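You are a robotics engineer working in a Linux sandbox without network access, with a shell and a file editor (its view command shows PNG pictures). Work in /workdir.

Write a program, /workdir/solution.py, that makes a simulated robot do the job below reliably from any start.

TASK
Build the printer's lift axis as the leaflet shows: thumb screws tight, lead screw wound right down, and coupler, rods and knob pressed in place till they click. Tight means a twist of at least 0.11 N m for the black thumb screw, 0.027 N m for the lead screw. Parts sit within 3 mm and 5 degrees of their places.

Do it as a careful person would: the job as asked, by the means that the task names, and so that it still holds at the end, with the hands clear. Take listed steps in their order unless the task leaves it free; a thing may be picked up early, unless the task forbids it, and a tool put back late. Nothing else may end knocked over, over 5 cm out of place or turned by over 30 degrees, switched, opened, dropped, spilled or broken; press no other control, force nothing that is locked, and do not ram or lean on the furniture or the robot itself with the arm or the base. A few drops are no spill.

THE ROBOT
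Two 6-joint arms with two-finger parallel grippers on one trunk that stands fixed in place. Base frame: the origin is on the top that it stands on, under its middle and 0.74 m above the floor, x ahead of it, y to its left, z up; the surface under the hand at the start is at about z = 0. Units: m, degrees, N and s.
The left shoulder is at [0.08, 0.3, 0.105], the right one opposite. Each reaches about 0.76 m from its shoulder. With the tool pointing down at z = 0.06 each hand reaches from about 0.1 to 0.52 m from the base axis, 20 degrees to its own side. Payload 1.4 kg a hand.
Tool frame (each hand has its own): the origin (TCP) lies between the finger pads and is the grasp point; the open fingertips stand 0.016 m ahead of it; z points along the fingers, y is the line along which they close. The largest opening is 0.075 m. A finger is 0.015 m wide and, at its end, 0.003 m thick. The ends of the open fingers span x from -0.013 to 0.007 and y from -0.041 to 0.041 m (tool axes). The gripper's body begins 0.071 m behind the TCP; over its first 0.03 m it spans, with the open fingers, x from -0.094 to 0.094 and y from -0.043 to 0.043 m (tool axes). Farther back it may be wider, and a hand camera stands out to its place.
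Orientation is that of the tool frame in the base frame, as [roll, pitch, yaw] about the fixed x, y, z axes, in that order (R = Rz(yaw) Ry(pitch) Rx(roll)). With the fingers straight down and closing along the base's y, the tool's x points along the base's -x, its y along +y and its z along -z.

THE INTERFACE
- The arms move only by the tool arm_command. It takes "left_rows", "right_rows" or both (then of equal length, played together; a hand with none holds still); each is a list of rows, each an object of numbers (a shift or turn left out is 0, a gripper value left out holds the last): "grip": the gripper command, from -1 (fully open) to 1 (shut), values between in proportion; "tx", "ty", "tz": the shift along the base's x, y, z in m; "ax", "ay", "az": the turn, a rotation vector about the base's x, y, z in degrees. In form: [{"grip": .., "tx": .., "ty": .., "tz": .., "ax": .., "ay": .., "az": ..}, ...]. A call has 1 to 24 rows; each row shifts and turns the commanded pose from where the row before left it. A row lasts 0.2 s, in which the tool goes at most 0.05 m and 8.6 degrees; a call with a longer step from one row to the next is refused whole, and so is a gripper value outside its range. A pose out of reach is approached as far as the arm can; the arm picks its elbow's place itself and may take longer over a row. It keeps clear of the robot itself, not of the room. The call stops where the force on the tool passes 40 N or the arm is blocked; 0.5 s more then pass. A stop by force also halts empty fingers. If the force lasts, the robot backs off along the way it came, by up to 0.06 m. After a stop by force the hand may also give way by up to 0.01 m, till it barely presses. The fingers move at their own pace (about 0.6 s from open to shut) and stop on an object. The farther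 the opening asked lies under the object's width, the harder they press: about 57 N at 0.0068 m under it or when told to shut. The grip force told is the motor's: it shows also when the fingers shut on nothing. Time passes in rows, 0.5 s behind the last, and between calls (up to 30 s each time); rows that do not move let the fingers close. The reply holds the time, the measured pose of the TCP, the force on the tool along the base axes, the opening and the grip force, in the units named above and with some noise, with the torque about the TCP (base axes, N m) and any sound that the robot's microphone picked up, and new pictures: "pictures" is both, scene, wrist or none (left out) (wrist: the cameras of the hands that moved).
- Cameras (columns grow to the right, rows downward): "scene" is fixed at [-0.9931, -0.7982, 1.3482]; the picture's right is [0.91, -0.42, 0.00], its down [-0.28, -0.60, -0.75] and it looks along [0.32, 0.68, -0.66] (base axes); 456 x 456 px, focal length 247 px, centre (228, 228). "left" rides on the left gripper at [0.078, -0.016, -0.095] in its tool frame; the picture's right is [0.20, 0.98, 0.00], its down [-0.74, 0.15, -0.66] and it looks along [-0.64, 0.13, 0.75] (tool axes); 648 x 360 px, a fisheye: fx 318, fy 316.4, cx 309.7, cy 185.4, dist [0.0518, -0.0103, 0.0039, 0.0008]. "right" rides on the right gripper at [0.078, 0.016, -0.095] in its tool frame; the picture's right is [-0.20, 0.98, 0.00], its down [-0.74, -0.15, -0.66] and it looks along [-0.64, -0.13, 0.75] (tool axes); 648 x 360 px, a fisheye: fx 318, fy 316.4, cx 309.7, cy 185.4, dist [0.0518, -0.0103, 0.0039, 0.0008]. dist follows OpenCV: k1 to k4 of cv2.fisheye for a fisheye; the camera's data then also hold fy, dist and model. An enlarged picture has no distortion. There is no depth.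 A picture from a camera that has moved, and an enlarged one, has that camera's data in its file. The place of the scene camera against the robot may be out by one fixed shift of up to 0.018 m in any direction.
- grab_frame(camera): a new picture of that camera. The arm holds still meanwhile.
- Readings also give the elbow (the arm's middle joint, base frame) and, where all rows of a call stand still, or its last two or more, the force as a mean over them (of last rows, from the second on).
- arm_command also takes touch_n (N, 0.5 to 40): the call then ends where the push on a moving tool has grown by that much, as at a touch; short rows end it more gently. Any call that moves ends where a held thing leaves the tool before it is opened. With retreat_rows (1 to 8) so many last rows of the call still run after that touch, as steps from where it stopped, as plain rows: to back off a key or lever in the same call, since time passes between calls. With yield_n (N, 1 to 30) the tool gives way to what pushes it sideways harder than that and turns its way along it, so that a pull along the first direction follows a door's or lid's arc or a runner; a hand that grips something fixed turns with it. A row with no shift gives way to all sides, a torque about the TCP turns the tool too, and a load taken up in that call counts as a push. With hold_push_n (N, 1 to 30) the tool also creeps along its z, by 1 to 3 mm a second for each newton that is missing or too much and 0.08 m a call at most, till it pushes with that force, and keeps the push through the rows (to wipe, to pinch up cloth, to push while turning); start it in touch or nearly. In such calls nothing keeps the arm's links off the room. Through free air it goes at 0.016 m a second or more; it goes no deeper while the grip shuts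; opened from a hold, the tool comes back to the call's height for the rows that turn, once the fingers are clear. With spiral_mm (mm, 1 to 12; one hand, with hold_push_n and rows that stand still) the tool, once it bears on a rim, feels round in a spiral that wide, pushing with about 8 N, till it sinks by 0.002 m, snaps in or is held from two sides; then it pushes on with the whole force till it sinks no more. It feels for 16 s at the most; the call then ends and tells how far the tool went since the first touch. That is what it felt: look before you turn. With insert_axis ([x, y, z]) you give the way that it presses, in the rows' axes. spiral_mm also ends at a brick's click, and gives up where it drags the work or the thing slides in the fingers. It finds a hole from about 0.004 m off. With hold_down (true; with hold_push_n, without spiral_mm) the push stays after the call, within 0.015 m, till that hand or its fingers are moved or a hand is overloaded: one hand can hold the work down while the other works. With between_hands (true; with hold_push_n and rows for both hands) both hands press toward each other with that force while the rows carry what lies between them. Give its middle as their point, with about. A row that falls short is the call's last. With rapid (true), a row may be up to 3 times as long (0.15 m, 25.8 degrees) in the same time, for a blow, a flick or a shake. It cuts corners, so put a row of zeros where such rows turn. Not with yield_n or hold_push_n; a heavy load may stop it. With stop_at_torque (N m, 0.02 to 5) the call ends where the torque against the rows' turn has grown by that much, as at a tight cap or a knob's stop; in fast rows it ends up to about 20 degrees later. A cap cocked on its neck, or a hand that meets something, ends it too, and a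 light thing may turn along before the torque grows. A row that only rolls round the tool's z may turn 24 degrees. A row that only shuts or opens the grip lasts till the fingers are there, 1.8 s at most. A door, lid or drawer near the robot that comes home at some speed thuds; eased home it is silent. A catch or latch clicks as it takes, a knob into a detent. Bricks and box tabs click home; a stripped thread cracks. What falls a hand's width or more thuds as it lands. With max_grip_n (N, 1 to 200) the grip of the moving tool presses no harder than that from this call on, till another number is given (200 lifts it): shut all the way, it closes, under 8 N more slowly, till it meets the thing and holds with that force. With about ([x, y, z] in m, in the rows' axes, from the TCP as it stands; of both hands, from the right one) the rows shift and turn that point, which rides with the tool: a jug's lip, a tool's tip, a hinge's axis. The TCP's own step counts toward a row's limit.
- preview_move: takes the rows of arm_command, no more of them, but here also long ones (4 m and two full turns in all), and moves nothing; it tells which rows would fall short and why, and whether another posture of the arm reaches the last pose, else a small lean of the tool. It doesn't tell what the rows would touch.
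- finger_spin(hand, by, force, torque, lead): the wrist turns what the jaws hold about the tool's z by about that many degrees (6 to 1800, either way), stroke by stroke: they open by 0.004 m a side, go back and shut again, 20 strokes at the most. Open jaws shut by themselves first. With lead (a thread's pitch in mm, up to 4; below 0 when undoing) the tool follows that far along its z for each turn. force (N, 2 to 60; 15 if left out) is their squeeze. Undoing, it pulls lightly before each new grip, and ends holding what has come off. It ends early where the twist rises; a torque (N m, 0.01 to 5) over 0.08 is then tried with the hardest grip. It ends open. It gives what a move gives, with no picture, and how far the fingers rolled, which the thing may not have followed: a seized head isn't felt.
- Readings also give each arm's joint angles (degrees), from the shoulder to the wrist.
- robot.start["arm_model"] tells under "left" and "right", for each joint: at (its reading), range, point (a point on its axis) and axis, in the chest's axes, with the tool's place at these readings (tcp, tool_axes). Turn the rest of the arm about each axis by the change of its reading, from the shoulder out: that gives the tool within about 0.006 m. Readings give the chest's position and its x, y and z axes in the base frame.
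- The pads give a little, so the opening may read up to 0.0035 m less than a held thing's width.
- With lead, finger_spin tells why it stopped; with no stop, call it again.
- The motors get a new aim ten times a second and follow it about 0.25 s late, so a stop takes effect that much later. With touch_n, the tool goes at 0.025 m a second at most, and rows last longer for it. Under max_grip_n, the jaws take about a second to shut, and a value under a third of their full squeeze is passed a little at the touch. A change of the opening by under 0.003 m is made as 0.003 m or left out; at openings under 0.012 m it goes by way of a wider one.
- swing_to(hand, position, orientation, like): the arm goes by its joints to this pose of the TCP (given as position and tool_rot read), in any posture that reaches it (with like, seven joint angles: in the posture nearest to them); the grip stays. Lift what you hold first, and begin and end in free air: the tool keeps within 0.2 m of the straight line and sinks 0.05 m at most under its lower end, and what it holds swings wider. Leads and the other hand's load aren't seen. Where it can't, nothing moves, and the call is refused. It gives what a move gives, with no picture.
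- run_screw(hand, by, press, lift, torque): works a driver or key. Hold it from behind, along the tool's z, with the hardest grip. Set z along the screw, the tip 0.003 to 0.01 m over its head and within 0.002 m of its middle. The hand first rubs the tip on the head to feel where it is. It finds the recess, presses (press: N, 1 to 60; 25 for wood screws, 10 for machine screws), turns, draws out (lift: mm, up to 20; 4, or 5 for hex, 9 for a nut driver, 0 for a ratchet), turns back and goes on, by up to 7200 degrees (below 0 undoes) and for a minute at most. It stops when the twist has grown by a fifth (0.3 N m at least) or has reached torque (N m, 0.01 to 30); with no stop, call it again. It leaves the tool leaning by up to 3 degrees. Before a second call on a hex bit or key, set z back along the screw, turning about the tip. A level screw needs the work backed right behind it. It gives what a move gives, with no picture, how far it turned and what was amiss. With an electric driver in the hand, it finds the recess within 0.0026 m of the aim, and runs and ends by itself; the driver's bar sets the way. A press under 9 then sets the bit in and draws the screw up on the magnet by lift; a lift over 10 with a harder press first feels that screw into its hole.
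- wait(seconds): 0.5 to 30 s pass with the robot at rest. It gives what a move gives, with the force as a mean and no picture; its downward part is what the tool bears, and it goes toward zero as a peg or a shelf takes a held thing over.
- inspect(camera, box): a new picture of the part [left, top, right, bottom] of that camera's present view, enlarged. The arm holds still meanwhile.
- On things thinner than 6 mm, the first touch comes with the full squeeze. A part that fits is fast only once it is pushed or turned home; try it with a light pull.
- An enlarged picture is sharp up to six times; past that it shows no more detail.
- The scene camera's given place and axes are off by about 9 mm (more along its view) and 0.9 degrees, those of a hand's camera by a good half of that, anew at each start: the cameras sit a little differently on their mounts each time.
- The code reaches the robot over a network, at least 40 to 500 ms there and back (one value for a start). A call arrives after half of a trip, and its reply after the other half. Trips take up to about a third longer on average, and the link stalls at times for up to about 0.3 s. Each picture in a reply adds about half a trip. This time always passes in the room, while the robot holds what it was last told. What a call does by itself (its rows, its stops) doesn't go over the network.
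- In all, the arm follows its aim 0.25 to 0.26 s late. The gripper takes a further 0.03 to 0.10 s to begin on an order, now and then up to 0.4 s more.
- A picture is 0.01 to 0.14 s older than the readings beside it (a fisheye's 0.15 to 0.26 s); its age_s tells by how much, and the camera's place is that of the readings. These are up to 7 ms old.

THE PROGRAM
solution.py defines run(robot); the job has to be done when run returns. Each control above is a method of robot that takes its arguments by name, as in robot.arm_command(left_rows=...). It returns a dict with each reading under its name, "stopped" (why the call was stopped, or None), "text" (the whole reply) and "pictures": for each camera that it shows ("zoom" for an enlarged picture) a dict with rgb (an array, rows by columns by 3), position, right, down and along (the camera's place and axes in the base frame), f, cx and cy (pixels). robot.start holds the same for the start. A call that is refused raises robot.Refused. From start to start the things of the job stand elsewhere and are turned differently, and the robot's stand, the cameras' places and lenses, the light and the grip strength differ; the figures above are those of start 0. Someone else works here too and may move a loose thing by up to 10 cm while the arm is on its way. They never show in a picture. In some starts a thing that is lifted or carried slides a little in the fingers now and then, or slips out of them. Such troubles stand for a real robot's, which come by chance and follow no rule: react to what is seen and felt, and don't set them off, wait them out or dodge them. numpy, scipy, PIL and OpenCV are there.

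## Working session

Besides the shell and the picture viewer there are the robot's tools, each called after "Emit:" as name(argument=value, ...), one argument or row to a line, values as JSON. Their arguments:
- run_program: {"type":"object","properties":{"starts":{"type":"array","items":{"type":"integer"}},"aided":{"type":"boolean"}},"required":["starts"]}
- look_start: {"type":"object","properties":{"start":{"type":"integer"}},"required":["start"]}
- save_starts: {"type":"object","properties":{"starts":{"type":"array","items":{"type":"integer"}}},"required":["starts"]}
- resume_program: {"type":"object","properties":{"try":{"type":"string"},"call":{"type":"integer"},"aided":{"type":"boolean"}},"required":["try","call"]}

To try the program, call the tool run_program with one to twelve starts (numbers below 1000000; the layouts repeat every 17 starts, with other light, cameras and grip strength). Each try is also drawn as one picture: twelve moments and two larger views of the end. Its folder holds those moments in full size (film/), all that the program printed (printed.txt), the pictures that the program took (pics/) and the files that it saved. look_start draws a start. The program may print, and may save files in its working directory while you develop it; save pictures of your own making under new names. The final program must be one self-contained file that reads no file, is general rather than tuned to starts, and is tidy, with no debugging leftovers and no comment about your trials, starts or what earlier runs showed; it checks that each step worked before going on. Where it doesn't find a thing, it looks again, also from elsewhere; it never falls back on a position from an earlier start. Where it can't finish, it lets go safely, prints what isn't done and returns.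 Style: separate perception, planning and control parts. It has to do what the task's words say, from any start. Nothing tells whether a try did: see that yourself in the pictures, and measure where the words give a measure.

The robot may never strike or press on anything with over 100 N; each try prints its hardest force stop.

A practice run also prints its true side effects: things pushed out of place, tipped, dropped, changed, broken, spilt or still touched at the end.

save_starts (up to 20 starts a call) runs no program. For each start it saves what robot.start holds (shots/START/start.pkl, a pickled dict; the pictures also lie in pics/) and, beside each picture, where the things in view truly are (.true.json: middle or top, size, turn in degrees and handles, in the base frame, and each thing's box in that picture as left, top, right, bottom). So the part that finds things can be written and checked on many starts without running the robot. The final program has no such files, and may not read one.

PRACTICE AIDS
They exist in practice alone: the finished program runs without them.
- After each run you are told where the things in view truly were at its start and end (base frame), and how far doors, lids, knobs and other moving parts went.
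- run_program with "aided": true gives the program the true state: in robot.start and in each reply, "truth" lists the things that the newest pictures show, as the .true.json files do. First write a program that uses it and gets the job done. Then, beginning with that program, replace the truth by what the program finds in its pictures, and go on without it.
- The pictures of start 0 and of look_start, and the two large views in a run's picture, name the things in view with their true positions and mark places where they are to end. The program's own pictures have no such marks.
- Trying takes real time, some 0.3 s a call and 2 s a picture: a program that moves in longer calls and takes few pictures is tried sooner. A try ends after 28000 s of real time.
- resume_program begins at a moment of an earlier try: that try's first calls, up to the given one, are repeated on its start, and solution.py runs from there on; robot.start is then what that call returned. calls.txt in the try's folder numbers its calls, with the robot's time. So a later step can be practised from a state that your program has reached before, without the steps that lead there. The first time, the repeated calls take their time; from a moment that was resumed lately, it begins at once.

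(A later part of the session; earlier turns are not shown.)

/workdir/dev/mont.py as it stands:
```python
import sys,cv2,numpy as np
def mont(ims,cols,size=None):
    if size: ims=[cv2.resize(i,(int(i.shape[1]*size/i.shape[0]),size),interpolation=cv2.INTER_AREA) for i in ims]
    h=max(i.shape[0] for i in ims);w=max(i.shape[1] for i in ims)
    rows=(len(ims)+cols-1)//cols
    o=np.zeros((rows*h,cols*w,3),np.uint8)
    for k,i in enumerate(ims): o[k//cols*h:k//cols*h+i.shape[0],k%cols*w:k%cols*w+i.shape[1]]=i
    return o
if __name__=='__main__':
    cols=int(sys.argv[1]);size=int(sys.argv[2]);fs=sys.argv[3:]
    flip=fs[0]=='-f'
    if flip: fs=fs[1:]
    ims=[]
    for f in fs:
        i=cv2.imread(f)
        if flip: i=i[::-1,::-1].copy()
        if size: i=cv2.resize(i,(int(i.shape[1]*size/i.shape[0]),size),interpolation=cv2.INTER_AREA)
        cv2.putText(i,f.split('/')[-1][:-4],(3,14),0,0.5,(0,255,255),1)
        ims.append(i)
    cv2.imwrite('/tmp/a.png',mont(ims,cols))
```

```bash
cd /workdir/dev; cat src/h_control* ; cat exp.py lib.py
```

```text
# ======================================================================================
# Control
# ======================================================================================

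class Setback(Exception):
    """Something did not go as planned; the step may be tried again."""


class Link:
    """Talks to the robot and keeps its newest readings."""

    def __init__(self, robot, belief):
        self.robot, self.belief = robot, belief
        self.readings, self.clicks = {}, 0
        self.take(robot.start)

    def take(self, reply):
        self.readings.update(reply)
        self.clicks += any(line.startswith('heard') and ('snap' in line or 'click' in line) for line in reply['text'].splitlines())
        for hand in HANDS:
            if hand + '_position' in reply:
                q = solve_joints(hand, self.read_pose(hand))
                coarse = joints_of(hand, reply[hand + '_joint angles'])
                self.belief.note_joints(hand, q if np.abs(q - coarse).max() < 0.5 else coarse)
        return reply

    def call(self, control, **arguments):
        try:
            reply = getattr(self.robot, control)(**arguments)
        except self.robot.Refused as refusal:
            raise Setback(f'{control} was refused: {refusal}') from refusal
        TRACE('call', control=control, arguments=arguments, reply=reply)
        return self.take(reply)

    def picture(self, hand, box=None):
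        if box is None:
            return self.call('grab_frame', camera=hand)['pictures'][hand]
        return self.call('inspect', camera=hand, box=box)['pictures']['zoom']

    def read_pose(self, hand):
        axes = Rotation.from_euler('xyz', self.readings[hand + '_tool_rot'], degrees=True).as_matrix()
        return frame(axes, self.readings[hand + '_position'])

    def opening(self, hand):
        return self.readings[hand + '_gripper_width']

    def force(self, hand):
        return np.array(self.readings[hand + '_wrist_force'])

    def clock(self):
        return self.readings['clock']


def row_between(A, B):
    shift_, turn_ = B[:3, 3] - A[:3, 3], np.degrees(to_twist(frame(B[:3, :3] @ A[:3, :3].T))[3:])
    return dict(zip(('tx', 'ty', 'tz', 'ax', 'ay', 'az'), map(float, np.r_[shift_, turn_])))


def grip_for(opening):
    return float(np.clip(1 - opening / 0.0378, -1, 1)) if opening < FULL_OPENING - 0.001 else -1.0


class Arm:
    """Moves one hand to true poses.

    The joints are springs with friction, so each is aimed ahead by its slack and by what the load
    and the wanted push bend it."""

    USUAL_SLACK = np.array([0.2, 0.3, 0.45, 0.38, 0.36, 0.4])
    USUAL_TRAIL = np.array([0.0, 0.17, -0.3, 0.12, -0.1, 0.0])

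    def __init__(self, link, belief, hand):
        self.link, self.belief, self.hand = link, belief, hand
        self.aim = belief.reading[hand].copy()
        self.trail, self.slack = self.USUAL_TRAIL.copy(), self.USUAL_SLACK.copy()
        self.weight = self.push = 0.0

    def joints(self):
        return self.belief.true_joints(self.hand)

    def pose(self):
        return self.belief.pose(self.hand)

    def opening(self):
        return self.link.opening(self.hand)

    def carry(self, weight):
        self.weight = self.belief.load[self.hand] = weight

    def send(self, aims, grip=None, rest=0, **options):
        """Plays one row for each aim of the joints; gives the last reply."""
        poses = tool_at(self.hand, np.vstack([self.aim, aims]))
        rows = [row_between(A, B) for A, B in zip(poses, poses[1:])] + [{} for _ in range(rest)]
        if grip is not None:
            rows[0]['grip'] = grip
        for first in range(0, len(rows), 24):
            reply = self.link.call('arm_command', **{self.hand + '_rows': rows[first:first + 24]}, **options)
            if 'out of reach' in reply['text']:
                self.find_aim()
                return {**reply, 'stopped': 'a pose was out of reach'}
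            if reply['stopped']:
                self.lose_aim()
                return reply
        self.aim = aims[-1].copy()
        return reply

    def lose_aim(self):
        self.aim, self.push = self.belief.reading[self.hand].copy(), 0.0
        self.belief.load[self.hand] = self.weight

    def find_aim(self):
        """Sets the motors' aim to where the arm stands."""
        self.lose_aim()
        self.link.call('swing_to', hand=self.hand, position=self.link.readings[self.hand + '_position'],
                       orientation=self.link.readings[self.hand + '_tool_rot'], like=self.link.readings[self.hand + '_joint angles'])

    def follow(self, path, pace=1.0, grip=None, rest=1, push=None, twist=0.0, **options):
        """Goes through true postures from where the arm stands.

        A push (N, downward) is given where the hand touches something, a twist (N m) turns it about the vertical."""
        path = np.vstack([self.joints(), path])
        start = self.belief.reading[self.hand]
        fine = np.linspace(0, len(path) - 1, max(40, 4 * len(path)))
        path = np.c_[tuple(np.interp(fine, np.arange(len(path)), joint) for joint in path.T)]
        ahead = path[np.minimum(np.arange(len(path)) + 10, len(path) - 1)]
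        behind = path[np.maximum(np.arange(len(path)) - (30 if len(fine) == 40 else 10), 0)]
        way = np.where(np.abs(ahead - behind) > 0.025, np.sign(ahead - behind), 0.0)
        pushes = np.interp(np.arange(len(path)), [0, 39], [self.push, push or 0.0])
        self.push = push or 0.0
        self.belief.load[self.hand] = self.weight - self.push
        readings = self.belief.readings_for(self.hand, path, np.where(way == 0, self.belief.play[self.hand], way))
        bend = yielding(self.hand, path, self.weight - pushes)
        bend -= twist * joint_twists(chain(self.hand, path[-1]))[5] / STIFFNESS
        aims = np.clip(readings + self.trail + way * self.slack - bend, LOWEST - [0, 0, 20, 0, 0, 0], HIGHEST)
        reply = self.send(self.paced(aims, pace), grip, rest, **options)
        if push is None:
            if reply['stopped']:
                raise Setback(f'the {self.hand} arm stopped: {reply["stopped"]}')
            self.learn_friction(way[-1], self.belief.reading[self.hand] - start, readings[-1] - start)
        return reply

    def paced(self, aims, pace):
        """Picks the aims that make rows of even length, with a gentle start and end."""
        aims = np.vstack([np.linspace(self.aim, aims[0], 12), aims[1:]])
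        poses = tool_at(self.hand, aims)
        steps = np.linalg.norm(np.diff(poses[:, :3, 3], axis=0), axis=1) / 0.042
        turns = np.linalg.norm(np.diff(poses[:, :3, :3], axis=0), axis=(1, 2)) / np.sqrt(2) / np.radians(7.4)
        rows = np.r_[0, np.cumsum(np.maximum(steps, turns) / pace + 1e-9)]
        count = int(np.ceil(rows[-1]))
        lengths = np.r_[0.6, np.ones(count - 1), 0.4] if rows[-1] > 0.6 else np.ones(1)
        marks = np.cumsum(lengths) / lengths.sum() * rows[-1]
        return np.c_[tuple(np.interp(marks, rows, joint) for joint in aims.T)]

    def learn_friction(self, way, went, asked):
        short = np.clip(asked - went, -0.7, 0.7)
        stuck = np.abs(went) < 0.05
        short = np.where(stuck, way * np.minimum(np.abs(asked), 0.15), short)
        self.trail = np.clip(self.trail + 0.3 * short, self.USUAL_TRAIL - 1.2, self.USUAL_TRAIL + 1.2)
        self.slack = np.clip(self.slack + 0.05 * way * short, 0.3 * self.USUAL_SLACK, 2 * self.USUAL_SLACK)

    def line(self, goal, point=(0, 0, 0)):
        """Postures that carry a point of the tool straight to where it lies at the goal pose."""
        at = shift(*point)
        A, B = self.pose() @ at, goal @ at
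        twist = to_twist(inverse(A) @ B)
        count = 1 + int(max(norm(twist[:3]) / 0.006, np.degrees(norm(twist[3:])) / 3))
        return self.postures([between(A, B, share) @ inverse(at) for share in np.arange(1, count + 1) / count])

    def postures(self, poses):
        path = self.belief.solve(self.hand, np.array(poses))
        beyond = np.maximum(LOWEST - path, path - HIGHEST) + self.belief.errors[self.hand][0] * np.sign(-path)
        if not (beyond < 3).all() or np.abs(np.diff(np.vstack([self.joints(), path]), axis=0)).max() > 40:
            raise Setback('a pose is out of reach')
        return path

    def glide(self, goal, point=(0, 0, 0), pace=0.5, **options):
        return self.follow(self.line(goal, point), pace, **options)

    def miss(self, goal, point):
        return apply(self.pose(), point) - apply(goal, point)

    def settle(self, goal, point=(0, 0, 0), within=0.0005, tries=6):
        """Corrects the pose till a point of the tool is over its place; gives the sideways miss."""
        for _ in range(tries):
            miss = self.miss(goal, point)
            TRACE('settle', miss=(miss * 1e3).round(1), dq=(self.joints() - self.belief.solve(self.hand, goal)).round(2))
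            if norm(miss * [1, 1, 0.4]) < within and norm(to_twist(inverse(goal) @ self.pose())[3:]) < 0.015:
                break
            self.glide(goal, point, rest=0)
        TRACE('settled', q=self.belief.reading[self.hand], F=self.link.force(self.hand))
        return norm(self.miss(goal, point)[:2])

    def grip(self, opening, force=None):
        limit = {} if force is None else {'max_grip_n': force}
        return self.link.call('arm_command', **{self.hand + '_rows': [{'grip': grip_for(opening)}]}, **limit)
"""dev helpers for aided experiments"""
from lib import *
class X_: pass
def setup(robot):
    TRACE.open();x=X_();x.belief=b=Belief();x.link=TRACE.link=Link(robot,b);x.eyes=Eyes(x.link,b);x.planner=Planner(x.link,b);x.hands=Hands(x.link,b,x.eyes,x.planner);x.arms=x.hands.arms;x.job=Job(x.link,b,x.eyes,x.planner,x.hands)
    return x
def layout_truth(s):
    import glob;u=[]
    for f in sorted(glob.glob('/workdir/shots/%d/pics/*.true.json'%(s%17))):
        d=json.load(open(f));d=d if isinstance(d,list) else d.get('things',d)
        u+=[t for t in d if not any(t['name']==v['name'] and norm(np.subtract(t['centre'],v['centre']))<0.005 for v in u)]
    return u
def all_truth():
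    u=[]
    for d in TRACE.seen[::-1]:
        for k in set(t['name'] for t in d):
            have=[v for v in u if v['name']==k];most=2 if k in('black thumb screw','guide rod','stop sleeve','brass bushing','leaflet') else 1
            for t in d:
                if t['name']==k and sum(v['name']==k for v in u)<most and not any(norm(np.subtract(t['centre'],v['centre']))<0.02 for v in have): u.append(t)
    return u
def true_pose(t):
    k=TRUE[t['name']];T=on_table(*t['centre'][:2],t['yaw']+90*(k=='strap'),t['centre'][2])@turn(Y,t['tilt'])
    return T@shift(*-middle_of(k))
def from_truth(x,truth):
    b=x.belief;x.planner.clutter=[]
    for t in truth:
        if t['name'] in TRUE:
            k=TRUE[t['name']];n=k
            if k in('screw','rod','sleeve','bushing'): n=k+(' 2' if k+' 1' in b.local else ' 1')
            if k=='foot' and k in b.local: continue
            T=true_pose(t)
            if t['tilt']==0 and k not in('rod','lead screw','screw'): T[2,3]=0
            b.put(n,'base',T,resting_doubts(n,T)[0]*6)
        elif t['name']=='leaflet': x.planner.clutter.append(Block(on_table(*t['centre'][:2],t['yaw'],t['centre'][2]),np.array(t['size'])/2))
        else: x.planner.clutter.append(Block(on_table(*t['centre'][:2],t['yaw'],t['centre'][2]),np.array(t['size'])/2))
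    if not any(t['name']=='leaflet' for t in truth): x.planner.clutter.append(Block(shift(0.6,0.3,0.13),(0.1,0.45,0.135)))
    L=b.pose('lead screw');b.put('stand','base',on_table(L[0,3],L[1,3],90),spread([2,2,0.2],[0.1,0.1,0.5]))
def lift(x):
    for h in HANDS:
        a=x.arms[h];p=a.pose()[:3,3]
        a.glide(shift(p[0],p[1],0.14)@turn(Y,-3)@frame(a.pose()[:3,:3]),rest=0);a.glide(shift(p[0]-0.01,p[1],0.23)@turn(Y,-20)@frame(a.pose()[:3,:3]),pace=1,rest=0)
        a.glide(shift(min(p[0],0.26),p[1],0.23)@frame(a.pose()[:3,:3]),pace=1,rest=0)
def calibrate(x,h,n=7):
    b=x.belief;x.eyes.measure_fingers(h)
    F=b.pose('foot')[:3,3]+[0,0,0.02];sp=x.planner.space(h)
    P=viewing_poses(b.local[camera_of(h)],F,[0.2,0.26,0.32],[40,50,60,70,80],np.arange(0,360,10),[14],[-25,0,25]);q,g=sp.postures(P,6)
    ok=(g>=0.0299)&(P[:,2,3]>0.115)&(P[:,0,3]<0.33);q=q[ok];P=P[ok];w=np.array([1,1,1,1,1,0.6])
    first=np.argmax(P[:,2,3]-0.001*np.linalg.norm(q-x.arms[h].joints(),axis=1));ch=[first]
    while len(ch)<n: ch.append(np.argmax(cdist(q*w,q[ch]*w).min(1)))
    order=[ch.pop(0)]
    while ch: order.append(ch.pop(int(np.argmin(cdist(q[[order[-1]]],q[ch])[0]))))
    for k,i in enumerate(order):
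        x.hands.travel(h,q[i],0.028)
        if k==0:
            v=x.eyes.wide(h);T=b.relative(camera_of(h),'foot')[0]
            m=(likeness('teal',v.tones(cv2.blur(v.smooth,(3,3))))>0.5).astype(np.uint8);_,lab,stt,cen=cv2.connectedComponentsWithStats(m)
            c0=v.project(apply(T,[0,0,0.02]));j=1+np.argmax(stt[1:,4]/(100+np.linalg.norm(cen[1:]-c0,axis=1)))
            G=frame(Rotation.from_rotvec(np.cross(v.rays(c0),v.rays(cen[j]))).as_matrix())@T
            b.constrain(camera_of(h),'foot',G,np.linalg.inv(spread(6,10)))
        x.eyes.measure(h,'foot')
    report(x,h)
def report(x,h):
    b=x.belief;TRACE.say(h,'errors',b.errors[h].round(2).tolist(),'mount',b.local[camera_of(h)][:3,3].round(4),'sd',np.sqrt(np.diag(b.relative('base',h)[2])).round(4))
def truth_of(x,name):
    p=apply(x.belief.pose(name),middle_of(name));c=[t for t in TRACE.truth if TRUE.get(t['name'])==kind_of(name)]
    if not c: return None
    t=min(c,key=lambda t:norm(t['centre']-p));return (t['centre'],t['yaw'],t['tilt'],'est',p.round(4).tolist(),round(yaw_of(x.belief.pose(name)),1),round(lean_of(x.belief.pose(name)),1))
def snap(x,h,name,tag):
    b=x.belief;T=b.relative(camera_of(h),name)[0];c=corners_of(shape_of(name));v=x.eyes.close(h,apply(T,c+0.012*np.sign(c-middle_of(name))))
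    if v is not None: cv2.imwrite(tag+'.jpg',v.rgb[::-1,::-1,::-1])

def save(x,name):
    r=x.link.robot;x.link.robot=None;pickle.dump((x,TRACE.calls),open(name+'.ck','wb'));x.link.robot=r;TRACE.say('CHECKPOINT',name,TRACE.calls)
def restore(robot,run,name):
    TRACE.open();x,TRACE.calls=pickle.load(open(rundir(run)+'/'+name+'.ck','rb'));x.link.robot=robot;x.hands.__dict__.setdefault('hold',{});TRACE.link=x.link;TRACE.truth=robot.start.get('truth',[])
    return x
def guarded(f):
    import traceback
    def run(robot):
        try: f(robot)
        except Exception: TRACE.say('CRASH',traceback.format_exc());print(traceback.format_exc()[-300:])
    return run
def steps(x,names):
    for n in names:
        for k in range(3):
            try:
                if n not in x.belief.local: raise Missing(n)
                h=x.belief.parent[n] if x.belief.parent[n] in HANDS else x.job.fetch(n);break
            except Missing as e: TRACE.say('MISSING',e);x.job.finder.search(n)
            except Setback as e: TRACE.say('SETBACK',e)
        else: raise Setback('gave up')
        save(x,'held '+n)
        x.job.put(h,n,SEATS[n]);TRACE.say('truth',n,truth_of(x,n),truth_of(x,'foot'))
        save(x,n)
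def compare(x):
    b=x.belief;tr=all_truth();out=[]
    for n in b.parts():
        p=apply(b.pose(n),middle_of(n));c=[t for t in tr if TRUE.get(t['name'])==kind_of(n)]
        if c: t=min(c,key=lambda t:norm(t['centre']-p));out.append('%s %s %d/%d'%(n,((p-t['centre'])*1e3).round().astype(int).tolist(),lean_of(b.pose(n)),t['tilt']))
    TRACE.say('COMPARE',' | '.join(out),'ABSENT',[n for n in SEATS if n not in b.local])
import glob as _g, os as _o, pickle, time, json, sys
for _f in sorted(_g.glob('/workdir/dev/src/*.py')):
    exec(compile(open(_f).read(), _f, 'exec'))
np.set_printoptions(precision=4, suppress=True, linewidth=200)
from mont import mont
def load(n): return pickle.load(open(_g.glob('/workdir/runs/%s*/log.pkl'%n)[0],'rb'))
def cam_pose(p): return frame(Rotation.from_matrix(np.array([p['right'],p['down'],p['along']]).T).as_matrix(),p['position'])
def tool_pose(s,h): return frame(Rotation.from_euler('xyz',s[h+'_tool_rot'],degrees=True).as_matrix(),s[h+'_position'])
def tint0(rgb):
    t=tones_of(cv2.blur(rgb,(5,5)))[::4,::4].reshape(-1,3)
    m=(t[:,0]>0.05)&(t[:,0]<0.45)&(t[:,1]<-0.25)&(t[:,1]>-0.8)&(t[:,2]>3.8)
    return np.median(t[m,:2],0) if m.sum()>50 else np.array([0.22,-0.45])
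def draw(img,view,outline,T,col=(0,255,0),k=1):
    for p in view.project(apply(T,outline.points)):
        if np.abs(p).max()<5000: cv2.circle(img,(int(round(((p[0]+.5)*k-.5)*8)),int(round(((p[1]+.5)*k-.5)*8))),8,col,-1,cv2.LINE_AA,3)
    return img
def show(ims,cols,size=None,flip=True,name='/tmp/a.png'):
    cv2.imwrite(name,mont([np.ascontiguousarray(i[::-1,::-1,::-1] if flip else i[...,::-1]) for i in ims],cols,size))
class Tracer:
    """dev only: text log + pickled fits"""
    def __init__(s): s.f=None; s.n=0; s.link=None; s.calls=0; s.keep=True; s.quiet=(); s.seen=[]
    def open(s): s.f=open('log.txt','w'); _o.makedirs('fits',exist_ok=True)
    def say(s,*a):
        if s.f: print('[%d %.0f]'%(s.calls,s.link.clock() if s.link else 0),*a,file=s.f,flush=True)
    def __call__(s,what,**k):
        if not s.f or what in s.quiet: return
        if what=='call':
            s.calls+=1;r=k['reply']
            s.last=r
            if 'truth' in r:
                s.truth=r['truth']
                if s.truth: s.seen.append(s.truth)
            extra=[l for l in r.get('text','').splitlines() if not l.startswith(('clock','left_','right_','chest','left joints','right joints','stops so far','stopped in')) and k['control'] not in('inspect','grab_frame')]
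            if extra or r.get('stopped'): s.say('  reply',k['control'],{a:b for a,b in k['arguments'].items() if 'rows' not in a},r.get('stopped'),extra)
        elif what=='settle':
            s.settles=getattr(s,'settles',[])+[k]
        elif what=='settled':
            if len(s.settles)>=5 and norm(s.settles[-1]['miss'])>1.0: s.say('SETTLE',[u['miss'].tolist() for u in s.settles],'dq',s.settles[-1]['dq'],'q',k['q'].round(),'F',k['F'])
            s.settles=[]
        elif what=='survey': pickle.dump(dict(shots=k['shots'],b=s.link.belief.__dict__,truth=s.seen),open('log.pkl','wb'))
        elif what=='fit':
            f=k['fit'];d=to_twist(inverse(k['guess'])@f.pose)*[1e3,1e3,1e3,57.3,57.3,57.3]
            s.say('fit#%d'%s.n,k['hand'],k['name'],'sup %.2f n %d surprise %.1f'%(f.support,f.samples,k['surprise']),'' if k['good'] else 'BAD',d.round(1))
            if s.keep:
                v=k['view'];px=lambda T:v.project(apply(T,k['outline_at'](T).points))
                cv2.imwrite('fits/%d.jpg'%s.n,v.rgb[...,::-1],[cv2.IMWRITE_JPEG_QUALITY,97])
                pickle.dump(dict(name=k['name'],hand=k['hand'],guess=k['guess'],prior=k['prior'],pose=f.pose,info=f.information,sup=f.support,px=px(f.pose),px0=px(k['guess']),lens=(v.focal,v.centre,v.dist,v.table_tint),
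                    around=[(n,inverse(s.link.belief.pose(camera_of(k['hand'])))@s.link.belief.pose(n)) for n in list(s.link.belief.local)+list(HANDS)],open={h:s.link.opening(h) for h in HANDS},cam=s.link.belief.pose(camera_of(k['hand'])),q=s.link.belief.reading[k['hand']],play=s.link.belief.play[k['hand']]),open('fits/%d.pkl'%s.n,'wb'))
            s.n+=1
        else: s.say(what,*['%s=%s'%(a,np.round(b,4) if isinstance(b,(np.ndarray,float)) else b) for a,b in k.items()])
TRACE=Tracer()
def rundir(n): return sorted(_g.glob('/workdir/runs/%s*'%n))[0]
def getfit(run,i):
    d=rundir(run);f=pickle.load(open(f'{d}/fits/{i}.pkl','rb'));rgb=cv2.imread(f'{d}/fits/{i}.jpg')[...,::-1];fo,c,dist,tint=f['lens']
    f['view']=View(dict(rgb=rgb,f=fo[0],fy=fo[1],cx=c[0]+.5,cy=c[1]+.5,dist=dist,model='fisheye' if dist is not None else ''),tint);return f
def fit_around(f):
    others=[(shape_of(n),T) for n,T in f['around'] if n!=f['name'] and kind_of(n) in SHAPES and norm(T[:3,3]-f['pose'][:3,3])<0.2]
    return others,[(finger_bodies(f['open'][n]),T) for n,T in f['around'] if n in HANDS]
TRUE={'axis foot':'foot','lift motor':'motor','motor strap':'strap','black thumb screw':'screw','shaft coupler':'coupler','guide rod':'rod','stop sleeve':'sleeve','lift carriage':'carriage','brass bushing':'bushing','lead screw':'lead screw','top block':'top block','jog knob':'knob'}
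```

```bash
cd /workdir/dev; cat src/i_skills*
```

```text
# Joint angles of the left arm, high above everything, from which its camera sees its side of the table.
SURVEY_POSTURES = np.array([[-24, -14, 93, 79, 15, -52], [-52, -26, 101, 77, 27, -58], [-28, 4, 68, 67, 28, -107],
                            [10, -30, 96, 77, 11, -71], [45, -35, 113, 75, 43, -101], [65, -5, 99, 71, 37, -105],
                            [52, -1, 77, 83, -11, 103], [10, -36, 96, 82, -32, 105]], float)
PARKED = np.array([42.0, -26, 100, 78, 0, 0])
UNSEEN = [Block(shift(0.3, 0, 0.09), (1, 1, 0.09)), Block(shift(0.68, 0, 0.14), (0.3, 1, 0.135))]
PECKS = [(0, 0), (0, 0)] + [(radius * np.cos(a), radius * np.sin(a)) for radius in (1.3 * MM, 2.4 * MM)
                            for a in np.radians([0, 180, 90, 270]) + radius / MM]


def mirrored(hand, q):
    return q * [SIDE[hand], 1, 1, 1, SIDE[hand], SIDE[hand]]


class Hands:
    """What the two arms can do with the parts."""

    def __init__(self, link, belief, eyes, planner):
        self.link, self.belief, self.eyes, self.planner = link, belief, eyes, planner
        self.arms, self.hold = {hand: Arm(link, belief, hand) for hand in HANDS}, {}

    # ---- Getting about

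    def travel(self, hand, q, berth=0.018):
        arm = self.arms[hand]
        space = self.planner.space(hand)
        for share in (1.0, 0.55, 0.25):
            route = space.route(arm.joints(), q, share * berth)
            if route is not None:
                for posture in route:
                    arm.follow([posture], min(1.0, 2 * share), rest=int(np.array_equal(posture, q)))
                return
        raise NoWay(f'the {hand} arm finds no free way')

    def rise(self, hand):
        """Lifts a hand from where it stands at the start, clear of what may be between its fingers."""
        arm = self.arms[hand]
        start = arm.pose()
        x, y = start[:2, 3]
        for place, tilt, pace in (((x, y, 0.14), 3, 0.5), ((x - 0.01, y, 0.23), 23, 1), ((min(x, 0.26), y, 0.23), 23, 1)):
            arm.glide(shift(*place) @ turn(Y, -tilt) @ frame(start[:3, :3]), pace=pace, rest=0)

    def assume(self, hand, posture):
        """Goes high above the table to a posture that is given for the left arm."""
        offsets = self.belief.errors[hand][0]
        q = np.clip(mirrored(hand, posture), LOWEST + offsets + 3, HIGHEST + offsets - 3)
        if np.abs(q - self.arms[hand].joints()).max() > 6:
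            self.travel(hand, q, 0.025)

    def park(self, hand):
        self.assume(hand, PARKED)

    def approach(self, hand, poses):
        """Goes to the first of these tool poses, with the other arm out of the way of them all."""
        q = self.belief.solve(hand, np.array(poses))
        if np.isnan(q).any():
            raise Setback('a pose is out of reach')
        mine, other = self.planner.body(hand, q), self.planner.body(OTHER[hand])
        if (cdist(mine[0], other[0]) - mine[1][:, None] - other[1]).min() < 0.04:
            self.park(OTHER[hand])
        try:
            self.travel(hand, q[0])
        except NoWay:
            self.park(OTHER[hand])
            self.travel(hand, q[0])

    def take_post(self, hand, postures, costs):
        """Goes to the best of some postures that can be reached; tells whether there was one."""
        for best in np.argsort(costs)[:4]:
            if self.planner.space(hand).route(self.arms[hand].joints(), postures[best]) is not None:
                self.travel(hand, postures[best])
                return True
        return False

    def watch(self, hand, target, others_postures):
        """Points a hand's camera at a spot, clear of where the other arm will work; tells whether it could."""
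        return self.take_post(hand, *self.planner.lookouts(hand, target, (0.22, 0.28, 0.35), (20, 32, 45, 58), others_postures))

    # ---- Taking and leaving

    def open_to(self, hand, opening):
        if abs(self.arms[hand].opening() - opening) > 0.0025:
            self.arms[hand].grip(opening, 200)

    def take(self, name, move):
        self.grasp(name, move)
        arm = self.arms[move.hand]
        arm.carry(WEIGHTS.get(kind_of(name), 0.2))
        arm.glide(moved(arm.pose(), lift_for(name) * Z), pace=0.4)

    def grasp(self, name, move):
        hand, arm = move.hand, self.arms[move.hand]
        self.belief.reframe(name, move.spin)
        planned = self.belief.pose(name) @ move.grasp
        self.approach(hand, [move.hold.backed(planned), planned])
        self.open_to(hand, move.hold.width + move.hold.spare)
        if not self.eyes.track([hand], name, resting_doubts(name, self.belief.pose(name))):
            raise Missing(name)
        goal = self.belief.pose(name) @ move.grasp
        if norm(goal[:3, 3] - planned[:3, 3]) > 0.008 or angle_between(goal[:3, 1], planned[:3, 1]) > 10:
            raise Setback(f'the {name} has moved')
        arm.glide(move.hold.backed(goal, 0.35), PINCH)
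        if self.eyes.track([hand], name, resting_doubts(name, self.belief.pose(name))[:1]) is False:
            raise Missing(name)
        self.close_on(hand, name, move.hold, move.grasp)

    def close_on(self, hand, name, hold, grasp):
        arm, goal = self.arms[hand], self.belief.pose(name) @ grasp
        arm.glide(goal, PINCH, pace=0.3)
        arm.settle(goal, PINCH, 0.0007)
        arm.grip(0.0, 200)
        TRACE('gripped', name=name, w=arm.opening(), miss=(arm.miss(goal, PINCH) * 1e3).round(1))
        self.hold[hand] = hold
        if not self.holds(hand):
            self.open_to(hand, hold.width + hold.spare)
            raise Missing(name)
        self.belief.hang(name, hand)
        self.belief.loosen(name, carried(grasp, spread([0.5, 2, 0.3], [2, 1, 2], PINCH)))
        self.belief.constrain(hand, name, inverse(grasp), np.linalg.inv(carried(grasp, spread([99, 0.25, 99], [0.3, 99, 0.3], PINCH))))

    def holds(self, hand):
        return -0.0045 < self.arms[hand].opening() - self.hold[hand].width < 0.002

    def let_go(self, hand, name, seat):
        arm = self.arms[hand]
        arm.grip(self.hold[hand].width + SPARE_TO_LEAVE, 200)
        self.belief.hang(name, seat.parent)
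        arm.carry(0.0)
        arm.glide(self.hold[hand].backed(arm.pose()))


class NoWay(Setback):
    """An arm is hemmed in."""


class Missing(Setback):
    """A part is not where it was thought to be."""

    def __init__(self, name):
        super().__init__(f'the {name} is not where it was')
        self.name = name


def resting_doubts(name, pose):
    """By how much a part at rest may have shifted and turned about the vertical: a little, and more."""
    if symmetry_of(name) or is_lying(pose):
        turns = np.array([0.02, 0.02, 1.0])
    else:
        turns = np.array([0.5, 0.5, 0.02]) if kind_of(name) in ('rod', 'lead screw', 'screw') else np.full(3, 0.02)
    level = inverse(pose) @ frame(origin=apply(pose, heart_of(name)))
    return [carried(level, spread([size, size, 0.05], turns * size)) for size in (1.0, 6.0)]


class Fitting:
    """Brings one held part onto its seat, watched by both cameras."""

    def __init__(self, hands, hand, name, seat, in_place=False):
        self.hands, self.belief, self.eyes, self.link = hands, hands.belief, hands.eyes, hands.link
        self.hand, self.arm, self.name, self.seat = hand, hands.arms[hand], name, seat
        self.grasp, self.offset, self.cameras = inverse(self.belief.local[name]), np.zeros(3), [hand]
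        if in_place:
            pose = self.belief.relative(seat.parent, name)[0]
            self.goal, self.lowest = seat.pose @ turn(Z, yaw_of(inverse(seat.pose) @ pose)), 0.0
            return
        cost, spins, heights = hands.planner.leaving(hand, name, seat, hands.hold[hand], self.grasp[None])
        if not np.isfinite(cost[0]):
            raise Setback(f'the {name} cannot reach its place in this grasp')
        self.goal, self.lowest = seat.pose @ spins[0], heights[0]

    def place(self):
        """The pose that the part is to have: its seat, shifted as its guides are."""
        pose = self.belief.pose(self.seat.parent) @ self.goal
        strays = [self.belief.pose(guide)[:3, :] @ np.r_[top_of(guide), 1]
                  - apply(self.belief.pose('foot') @ SEATS[guide].pose, top_of(guide)) for guide in self.seat.guides]
        return moved(pose, np.mean(strays, 0) * [1, 1, 0]) if strays else pose

    def tool(self, height):
        return moved(self.place(), self.offset + height * Z) @ inverse(self.belief.local[self.name])

    def tip(self):
        return self.belief.local[self.name][:3, 3]

    def height(self):
        return self.belief.pose(self.name)[2, 3] - self.place()[2, 3]

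    def go(self, height, pace=0.4, **options):
        reply = self.arm.glide(self.tool(height), self.tip(), pace, **options)
        if not self.hands.holds(self.hand):
            raise Missing(self.name)
        return reply

    def arrive(self):
        stations = [self.tool(height) for height in (self.seat.top + HOVER, self.lowest)]
        stations.append(self.hands.hold[self.hand].backed(stations[-1]))
        target = self.place()[:3, 3] + (self.seat.top + 0.006) * Z
        if self.seat.parent == 'foot' and self.hands.watch(OTHER[self.hand], target, self.belief.solve(self.hand, np.array(stations))):
            self.cameras.append(OTHER[self.hand])
        self.hands.approach(self.hand, stations)

    def look(self):
        if self.seat.parent == 'foot':
            if self.eyes.track(self.cameras[::-1], 'foot', resting_doubts('foot', np.eye(4))) is False:
                raise Missing('foot')
        for guide in self.seat.guides:
            self.eyes.track(self.cameras, guide, [spread([0.2, 0.2, 0.05], [0.1, 0.1, 0.3 * bool(symmetry_of(guide))])])
        slides = [carried(self.grasp, spread(np.array([1, 0.2, 1]) * size, np.array([0.2, 2, 0.2]) * size, PINCH)) for size in (0.7, 4)]
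        self.eyes.track(self.cameras, self.name, slides)

    def enter(self, entry):
        """Feels the part past a narrow place."""
        depth = min(0.006, entry - self.lowest + 0.003)
        for attempt, offset in enumerate(PECKS):
            if attempt:
                self.go(entry + 0.005)
            if attempt < 2 and entry == self.seat.top or attempt == 1:
                self.look()
            self.offset = np.r_[offset, 0.0]
            self.go(entry + 0.004)
            miss = self.arm.settle(self.tool(entry + 0.002), self.tip())
            self.go(entry - depth, 0.12, push=0.0)
            TRACE('enter', name=self.name, attempt=attempt, miss=miss * 1e3, past=(entry - self.height()) * 1e3, F=self.link.force(self.hand))
            if self.height() < entry - min(0.003, entry - self.lowest - 0.001):
                return
        self.go(self.seat.top + HOVER)
        raise Setback(f'the {self.name} does not go in')

    def lower(self):
        for entry in self.seat.entries:
            if entry > self.lowest:
                self.enter(entry)
        floor = max(self.lowest, self.seat.rest)
        self.go(floor + 0.002, 0.3, push=0.0)
        self.go(floor - 0.002 * (self.lowest <= self.seat.rest), 0.15, push=0.0)
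        TRACE('lowered', name=self.name, height=self.height() * 1e3, floor=floor * 1e3, F=self.link.force(self.hand))

    def press(self):
        """Pushes harder step by step till the part clicks."""
        clicks = self.link.clicks
        for push in np.arange(4, min(34, strongest_push(self.hand, self.arm.joints())), 3):
            reply = self.go(self.height(), 0.25, push=push, rest=2)
            TRACE('press', push=push, height=self.height() * 1e3, F=self.link.force(self.hand), lat=(self.arm.miss(self.tool(0), self.tip())[:2] * 1e3).round(1))
            if self.link.clicks > clicks or reply['stopped']:
                break
        self.go(self.height(), 0.4, push=0.0)
        return self.link.clicks > clicks


class Winding:
    """Turns a screw home stroke by stroke."""

    def __init__(self, hands, name, seat):
        self.hands, self.belief, self.eyes, self.link = hands, hands.belief, hands.eyes, hands.link
        self.name, self.seat, self.thread = name, seat, seat.thread
        plan = hands.planner.strokes(name, seat)
        if plan is None:
            raise Setback(f'no hand can turn the {name}')
        self.hand, self.grasp, self.angles, self.door = plan
        self.arm, self.cameras = hands.arms[self.hand], [self.hand]
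        self.opening = self.thread.hold.width + self.thread.hold.spare
        hands.hold[self.hand] = self.thread.hold

    def height(self):
        return self.belief.local[self.name][2, 3] - self.seat.pose[2, 3]

    def tool(self, angle, sunk=0.0):
        above = max(0.0, self.height() - self.thread.follow) + sunk
        pinch = apply(self.grasp, PINCH)[2] * Z
        return frame(origin=apply(self.belief.pose(self.name), pinch - above * Z) - pinch) @ turn(Z, angle) @ self.grasp

    def angle(self):
        middle = self.angles.mean()
        return middle + wrap(yaw_of(self.arm.pose() @ inverse(self.grasp)) - middle)

    def arrive(self):
        stations = [self.thread.hold.backed(self.tool(self.door))] + [self.tool(angle) for angle in self.angles[::3]]
        target = apply(self.tool(self.door), PINCH)
        if self.hands.watch(OTHER[self.hand], target, self.belief.solve(self.hand, np.array(stations))):
            self.cameras.append(OTHER[self.hand])
        self.hands.approach(self.hand, stations)
        self.hands.open_to(self.hand, self.opening)
        self.look()
        self.arm.glide(self.tool(self.door), PINCH)

    def look(self):
        if self.eyes.track(self.cameras, 'foot', resting_doubts('foot', np.eye(4))) is False:
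            raise Missing('foot')
        doubts = [spread([0.15, 0.15, size], [0.2, 0.2, 0.01]) for size in (0.6, 4.0)]
        if self.eyes.track(self.cameras, self.name, doubts) is False:
            raise Missing(self.name)

    def arc(self, end):
        start = self.angle()
        return np.linspace(start, end, 2 + int(abs(end - start) / 10))[1:]

    def swing(self, end):
        self.arm.follow(self.arm.postures([self.tool(angle) for angle in self.arc(end)]))

    def stroke(self, limit):
        """Takes a new grip and turns till the stroke ends or the twist reaches a limit; gives the angle and whether it did."""
        self.arm.settle(self.tool(self.angles[0]), PINCH, 0.0008, 3)
        self.arm.grip(0.0, self.thread.squeeze)
        if not self.hands.holds(self.hand):
            self.arm.grip(self.opening, 200)
            raise Missing(self.name)
        start, angles = self.angle(), self.arc(self.angles[-1])
        sinks = np.minimum(self.thread.pitch * (start - angles) / 360, max(0.0, self.height() + 0.001))
        reply = self.arm.follow(self.arm.postures([self.tool(*aim) for aim in zip(angles, sinks)]), 0.9, push=1.5, stop_at_torque=limit)
        turned = start - self.angle()
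        self.belief.reframe(self.name, shift(z=-min(sinks[-1], self.thread.pitch * turned / 360)))
        TRACE('stroke', name=self.name, height=self.height() * 1e3, turned=turned, twist=self.link.readings[self.hand + '_moment'][2], F=self.link.force(self.hand), miss=(self.arm.miss(self.tool(self.angle()), PINCH) * 1e3).round(1))
        self.arm.glide(self.tool(self.angle() + 2), PINCH, push=0.0, rest=0)
        self.arm.grip(self.opening, 200)
        return turned, bool(reply['stopped'])

    def leave(self):
        self.swing(self.door)
        self.arm.glide(self.thread.hold.backed(self.arm.pose()))


def seat_at(x, y, z, yaw=0.0):
    return shift(x * MM, y * MM, z * MM) @ turn(Z, yaw)


THUMB_THREAD = Thread(0.8, Hold(17, (27,), spare=9), squeeze=45, twist=0.16, follow=6)
LEAD_THREAD = Thread(2, Hold(8, (128, 120, 110, 100, 90, 75), spare=10, way_out=SIDEWAYS), squeeze=25, twist=0.04)
SEATS = {
    'motor': Seat(seat_at(0, 0, 8), [18]),
    'strap': Seat(seat_at(0, 0, 46, 90), [], ['motor']),
    'screw 1': Seat(seat_at(0, POST_Y, 36), [18], ['strap'], rest=5.5, fall=5, thread=THUMB_THREAD),
    'screw 2': Seat(seat_at(0, -POST_Y, 36), [18], ['strap'], rest=5.5, fall=5, thread=THUMB_THREAD),
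    'coupler': Seat(seat_at(0, 0, 57), [11], ['motor'], rest=2, push=16),
    'rod 1': Seat(seat_at(ROD_X, 0, 7), [19], rest=2, push=20),
    'rod 2': Seat(seat_at(-ROD_X, 0, 7), [19], rest=2, push=20),
    'sleeve 1': Seat(seat_at(ROD_X, 0, 26), [151], ['rod 1'], fall=46),
    'sleeve 2': Seat(seat_at(-ROD_X, 0, 26), [151], ['rod 2'], fall=46),
    'carriage': Seat(seat_at(0, 0, 86), [91], ['rod 1', 'rod 2'], fall=46),
    'bushing 1': Seat(seat_at(ROD_X, 0, 87), [90, 15], ['rod 1'], fall=10),
    'bushing 2': Seat(seat_at(-ROD_X, 0, 87), [90, 15], ['rod 2'], fall=10),
    'lead screw': Seat(seat_at(0, 0, 70), [36], ['carriage'], rest=31, thread=LEAD_THREAD),
    'top block': Seat(seat_at(0, 0, 167), [38, 10], ['rod 1', 'rod 2', 'lead screw'], fall=5),
    'knob': Seat(seat_at(0, 0, 190), [15], ['lead screw'], rest=2, push=16),
}
```

```bash
cd /workdir/dev; cat src/j_find* src/j_job*
```

```text
# The parts that lie loose on the table, the larger ones first, and where the stand has a hole to fit each of the others.
LOOSE = ('stand', 'carriage', 'top block', 'strap', 'motor', 'knob', 'coupler', 'bushing 1', 'bushing 2', 'sleeve 1', 'sleeve 2')
RACKED = {'rod 1': seat_at(84, 0, 5), 'rod 2': seat_at(42, 0, 5), 'lead screw': seat_at(0, 0, 5),
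          'screw 1': seat_at(-42, 0, 9.8), 'screw 2': seat_at(-84, 0, 9.8)}
LOOSE_IN_HOLE = spread([0.4, 0.4, 0.6], [1.3, 1.3, 0.01])


class Finder:
    """Finds the parts: roughly in wide pictures from several places, then exactly in a close one."""

    def __init__(self, hands):
        self.hands, self.belief, self.eyes, self.planner = hands, hands.belief, hands.eyes, hands.planner
        self.sightings = {hand: [] for hand in HANDS}

    def survey(self):
        """Learns the arms' errors, the places of all parts, and what else stands on the table."""
        for hand in HANDS:
            self.hands.rise(hand)
        shots = self.look_round()
        if 'foot' not in self.belief.local:
            shots += self.look_round(-12)
        if 'foot' not in self.belief.local:
            raise Setback('the foot is not to be seen')
        for hand in HANDS:
            self.calibrate(hand, 4)
        table = TableMap(self.belief, shots, known=['foot'])
        for name in LOOSE:
            for pose in self.candidates(table, name)[:1]:
                self.belief.put(name, 'base', pose, spread(5, 5))
        tall = [Block(self.belief.pose(name), (0.11, 0.022, 0.18)) for name in self.belief.parts() if name == 'stand']
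        self.planner.clutter = [Clutter(TableMap(self.belief, shots, known=self.belief.parts())), *tall]
        for hand in HANDS:
            self.calibrate(hand, 8)
        table = TableMap(self.belief, shots, known=['foot'])
        for name in sorted(set(LOOSE) & set(self.belief.parts()), key=lambda name: -self.belief.pose(name)[1, 3]):
            self.find_among(name, self.candidates(table, name, self.belief.pose(name)[:3, 3]))
        self.empty_stand()
        for again in (False, True):
            if again and not set(SEATS) <= set(self.belief.local):
                shots = self.look_round()
                table = TableMap(self.belief, shots, known=['foot'])
            for name in SEATS:
                if name not in self.belief.local:
                    self.find_among(name, self.candidates(table, name))
        self.planner.clutter = [Clutter(TableMap(self.belief, shots, known=self.belief.parts()))]
        TRACE('survey', shots=shots)

    def look_round(self, turned=0):
        """Wide pictures of the whole table from high above it."""
        shots = []
        for hand in HANDS[::-1]:
            self.hands.park(OTHER[hand])
            if not self.sightings[hand]:
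                self.eyes.measure_fingers(hand)
            for posture in SURVEY_POSTURES:
                self.hands.assume(hand, posture + [turned, 0, 0, 0, 0, 0])
                shots.append(self.eyes.shot(hand))
                if len(self.sightings[hand]) < 8:
                    self.sight_foot(hand, shots[-1].view)
        return shots

    def sight_foot(self, hand, view=None):
        if self.sightings[hand]:
            seen = self.eyes.measure(hand, 'foot', least_support=0.55)
        else:
            seen = self.eyes.spot_foot(hand, view or self.eyes.wide(hand))
        if seen:
            self.sightings[hand].append(self.belief.true_joints(hand))

    def calibrate(self, hand, count):
        """Looks at the foot from postures unlike those so far, till it has been seen so often."""
        target, tried = apply(self.belief.pose('foot'), 0.02 * Z), list(self.sightings[hand])
        while len(self.sightings[hand]) < count and len(tried) < count + 6:
            self.hands.park(OTHER[hand])
            q, cost = self.planner.lookouts(hand, target, (0.2, 0.26, 0.32, 0.39, 0.46), (40, 52, 64, 76), berth=0.0295)
            if not self.hands.take_post(hand, q, cost - (cdist(q, tried).min(1) / 25 if tried else 0)):
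                break
            tried.append(self.belief.true_joints(hand))
            self.sight_foot(hand)

    def candidates(self, table, name, near=None):
        """Poses at which the map suggests a part and nothing else is known; the kit lies round its foot."""
        near, blocks = self.belief.pose('foot')[:3, 3] if near is None else near, TRUNK + self.planner.parts(name)
        found = []
        for merit, pose in table.candidates(name):
            heart = apply(pose, heart_of(name))
            if min(block.distance(np.array([[*heart[:2], block.pose[2, 3]]]))[0] for block in blocks) > 0.004:
                found.append((0.5 * norm(heart - near) - merit, pose))
        return [pose for _, pose in sorted(found, key=lambda candidate: candidate[0])]

    def find_among(self, name, poses):
        """Looks closely at the likeliest of some poses, each from up to two places; true when the part is found."""
        for pose in poses[:3]:
            heart, tried = apply(pose, heart_of(name)), []
            for _ in range(2):
                self.belief.put(name, 'base', pose, spread(5, 5))
                hand = self.view_of(heart, tried, (0.17, 0.21, 0.26, 0.32) if reach_of(name) < 0.1 else (0.28, 0.34))
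                self.belief.put(name, 'base', on_table(*heart[:2], yaw_of(pose) * bool(symmetry_of(name))), spread([5, 5, 0.3], 0.05))
                before = self.belief.snapshot()
                if hand and self.eyes.identify(hand, name) and (name != 'coupler' or self.tell_ends(name)):
                    return True
                self.belief.go_back(before)
        self.belief.forget(name)
        return False

    def tell_ends(self, name):
        """Looks into the coupler's bore to tell which of its ends is which."""
        tried = []
        for _ in range(3):
            pose = self.belief.pose(name)
            hand = self.view_of(apply(pose, heart_of(name)), tried, (0.15, 0.19, 0.24, 0.3), (22, 32, 42, 54, 70), pose[:3, 2])
            if hand and self.eyes.track([hand], name, resting_doubts(name, pose)) and self.eyes.read_bore(hand, name):
                return True
        return False

    def view_of(self, target, tried, distances, elevations=(42, 54, 66), along=None):
        """Points the handier camera at a spot from a place not yet tried; gives its hand."""
        for hand in sorted(HANDS, key=lambda hand: norm(target - shoulder(hand))):
            self.hands.park(OTHER[hand])
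            q, cost = self.planner.lookouts(hand, target, distances, elevations, tried=tried, along=along)
            if self.hands.take_post(hand, q, cost):
                tried.append(self.belief.pose(camera_of(hand))[:3, 3])
                return hand
        return None

    def empty_stand(self):
        """Finds which parts stand in the stand's holes."""
        if 'stand' not in self.belief.local:
            return
        tried, unsure = [], list(RACKED)
        for _ in range(3):
            hand = self.view_of(apply(self.belief.pose('stand'), 0.1 * Z), tried, (0.28, 0.33, 0.38), (26, 34, 42),
                                self.belief.pose('stand')[:3, 1])
            stand = hand and self.belief.relative(camera_of(hand), 'stand')[0]
            view = hand and self.eyes.close(hand, apply(stand, list(itertools.product((-0.115, 0.115), (-0.025, 0.025), (0, 0.18)))))
            if not view or not self.eyes.measure(hand, 'stand', view):
                continue
            if len(unsure) == len(RACKED):
                self.eyes.orient_stand(hand, view, [RACKED['rod 1'], RACKED['rod 2']])
            for name in list(unsure):
                self.belief.put(name, 'stand', RACKED[name], LOOSE_IN_HOLE)
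                seen = self.eyes.measure(hand, name, view)
                if not seen:
                    self.belief.forget(name)
                if seen or seen is False and kind_of(name) == 'screw':
                    unsure.remove(name)
            if not unsure:
                break

    def search(self, name):
        """Finds a part again: first round the place where it was last, then all over the table."""
        last = apply(self.belief.pose(name), heart_of(name)) * [1, 1, 0] if name in self.belief.local else None
        self.belief.forget(name)
        clutter = self.planner.clutter
        try:
            for everywhere in (False, False, True) if last is not None else (True,):
                if everywhere:
                    self.planner.clutter = clutter + [Block(shift(0.3, 0, 0), (1, 1, 0.065))]
                    shots = self.look_round()
                else:
                    self.planner.clutter = clutter + [Block(shift(*last), (0.14, 0.14, 0.065), True)]
                    shots, tried = [], []
                    for _ in range(3):
                        hand = self.view_of(last, tried, (0.28, 0.33), (50, 62, 74))
                        shots += [self.eyes.shot(hand)] if hand else []
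                self.planner.clutter = clutter
                table = TableMap(self.belief, shots, known=self.belief.parts())
                poses = [pose for pose in self.candidates(table, name, last)
                         if clutter[0].distance(apply(pose, heart_of(name))[None] * [1, 1, 0])[0] > 0]
                if self.find_among(name, poses):
                    return
        finally:
            self.planner.clutter = clutter
        raise Setback(f'the {name} is not to be found')


# ======================================================================================
# The job
# ======================================================================================

class Job:
    def __init__(self, link, belief, eyes, planner, hands):
        self.link, self.belief, self.eyes, self.planner, self.hands = link, belief, eyes, planner, hands
        self.finder = Finder(hands)

    def fetch(self, name):
        """Gets a part into a hand that can bring it to its seat; gives that hand."""
        for _ in range(3):
            move = self.planner.transfer(name, SEATS[name])
            if move is None:
                raise Setback(f'no hand can bring the {name} to its place')
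            TRACE('move', name=name, hand=move.hand, cost=move.cost, tilt=180 - lean_of(move.grasp), pinch=apply(move.grasp, PINCH), relay=move.seat is not SEATS[name] and move.seat.pose[:3, 3].round(3).tolist())
            self.hands.take(name, move)
            if move.seat is SEATS[name]:
                return move.hand
            self.put(move.hand, name, move.seat)
        raise Setback(f'the {name} does not come into a good grasp')

    def put(self, hand, name, seat):
        fitting = Fitting(self.hands, hand, name, seat)
        fitting.arrive()
        if not len(seat.entries):
            fitting.look()
            fitting.go(0.006)
            fitting.arm.settle(fitting.tool(0.004), fitting.tip())
        fitting.lower()
        clicked = seat.push and fitting.press()
        self.hands.let_go(hand, name, seat)
        if seat.parent == 'foot':
            self.belief.put(name, 'foot', moved(fitting.goal, seat.rest * (not clicked) * Z), spread([0.7, 0.7, 2], [1, 1, 1.0 * bool(symmetry_of(name)) + 0.01]))
            seen = self.eyes.track(fitting.cameras, name, [spread(0.01, 0.01)])
            TRACE('seated', name=name, seen=seen, off=(to_twist(inverse(fitting.goal) @ self.belief.local[name]) * [1e3, 1e3, 1e3, 57.3, 57.3, 57.3]).round(1))
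            if seat.push and not clicked:
                self.press(name)
        else:
            self.belief.put(name, 'base', fitting.goal, resting_doubts(name, fitting.goal)[0] * 4)

    def press(self, name):
        seat = SEATS[name]
        move = self.planner.pressing(name, seat)
        TRACE('pressing', name=name, hand=move.hand, cost=move.cost, tilt=180 - lean_of(move.grasp), pinch=apply(move.grasp, PINCH))
        self.hands.grasp(name, move)
        fitting = Fitting(self.hands, move.hand, name, seat, in_place=True)
        clicked = fitting.press()
        self.hands.let_go(move.hand, name, seat)
        self.belief.put(name, 'foot', moved(fitting.goal, seat.rest * (not clicked) * Z), spread([0.7, 0.7, 2], [1, 1, 0.01]))
        seen = self.eyes.track(fitting.cameras, name, [spread(0.01, 0.01)])
        TRACE('seated', name=name, clicked=clicked, seen=seen, off=(to_twist(inverse(fitting.goal) @ self.belief.local[name]) * [1e3, 1e3, 1e3, 57.3, 57.3, 57.3]).round(1))

    def wind(self, name, limit, strokes=40):
        winding = Winding(self.hands, name, SEATS[name])
        winding.arrive()
        stops = 0
        for count in range(strokes):
            winding.swing(winding.angles[0])
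            if count % 3 == 2:
                winding.look()
            turned, stopped = winding.stroke(limit)
            stops = stops + 1 if stopped else 0
            if stops == 3:
                break
        winding.leave()
```

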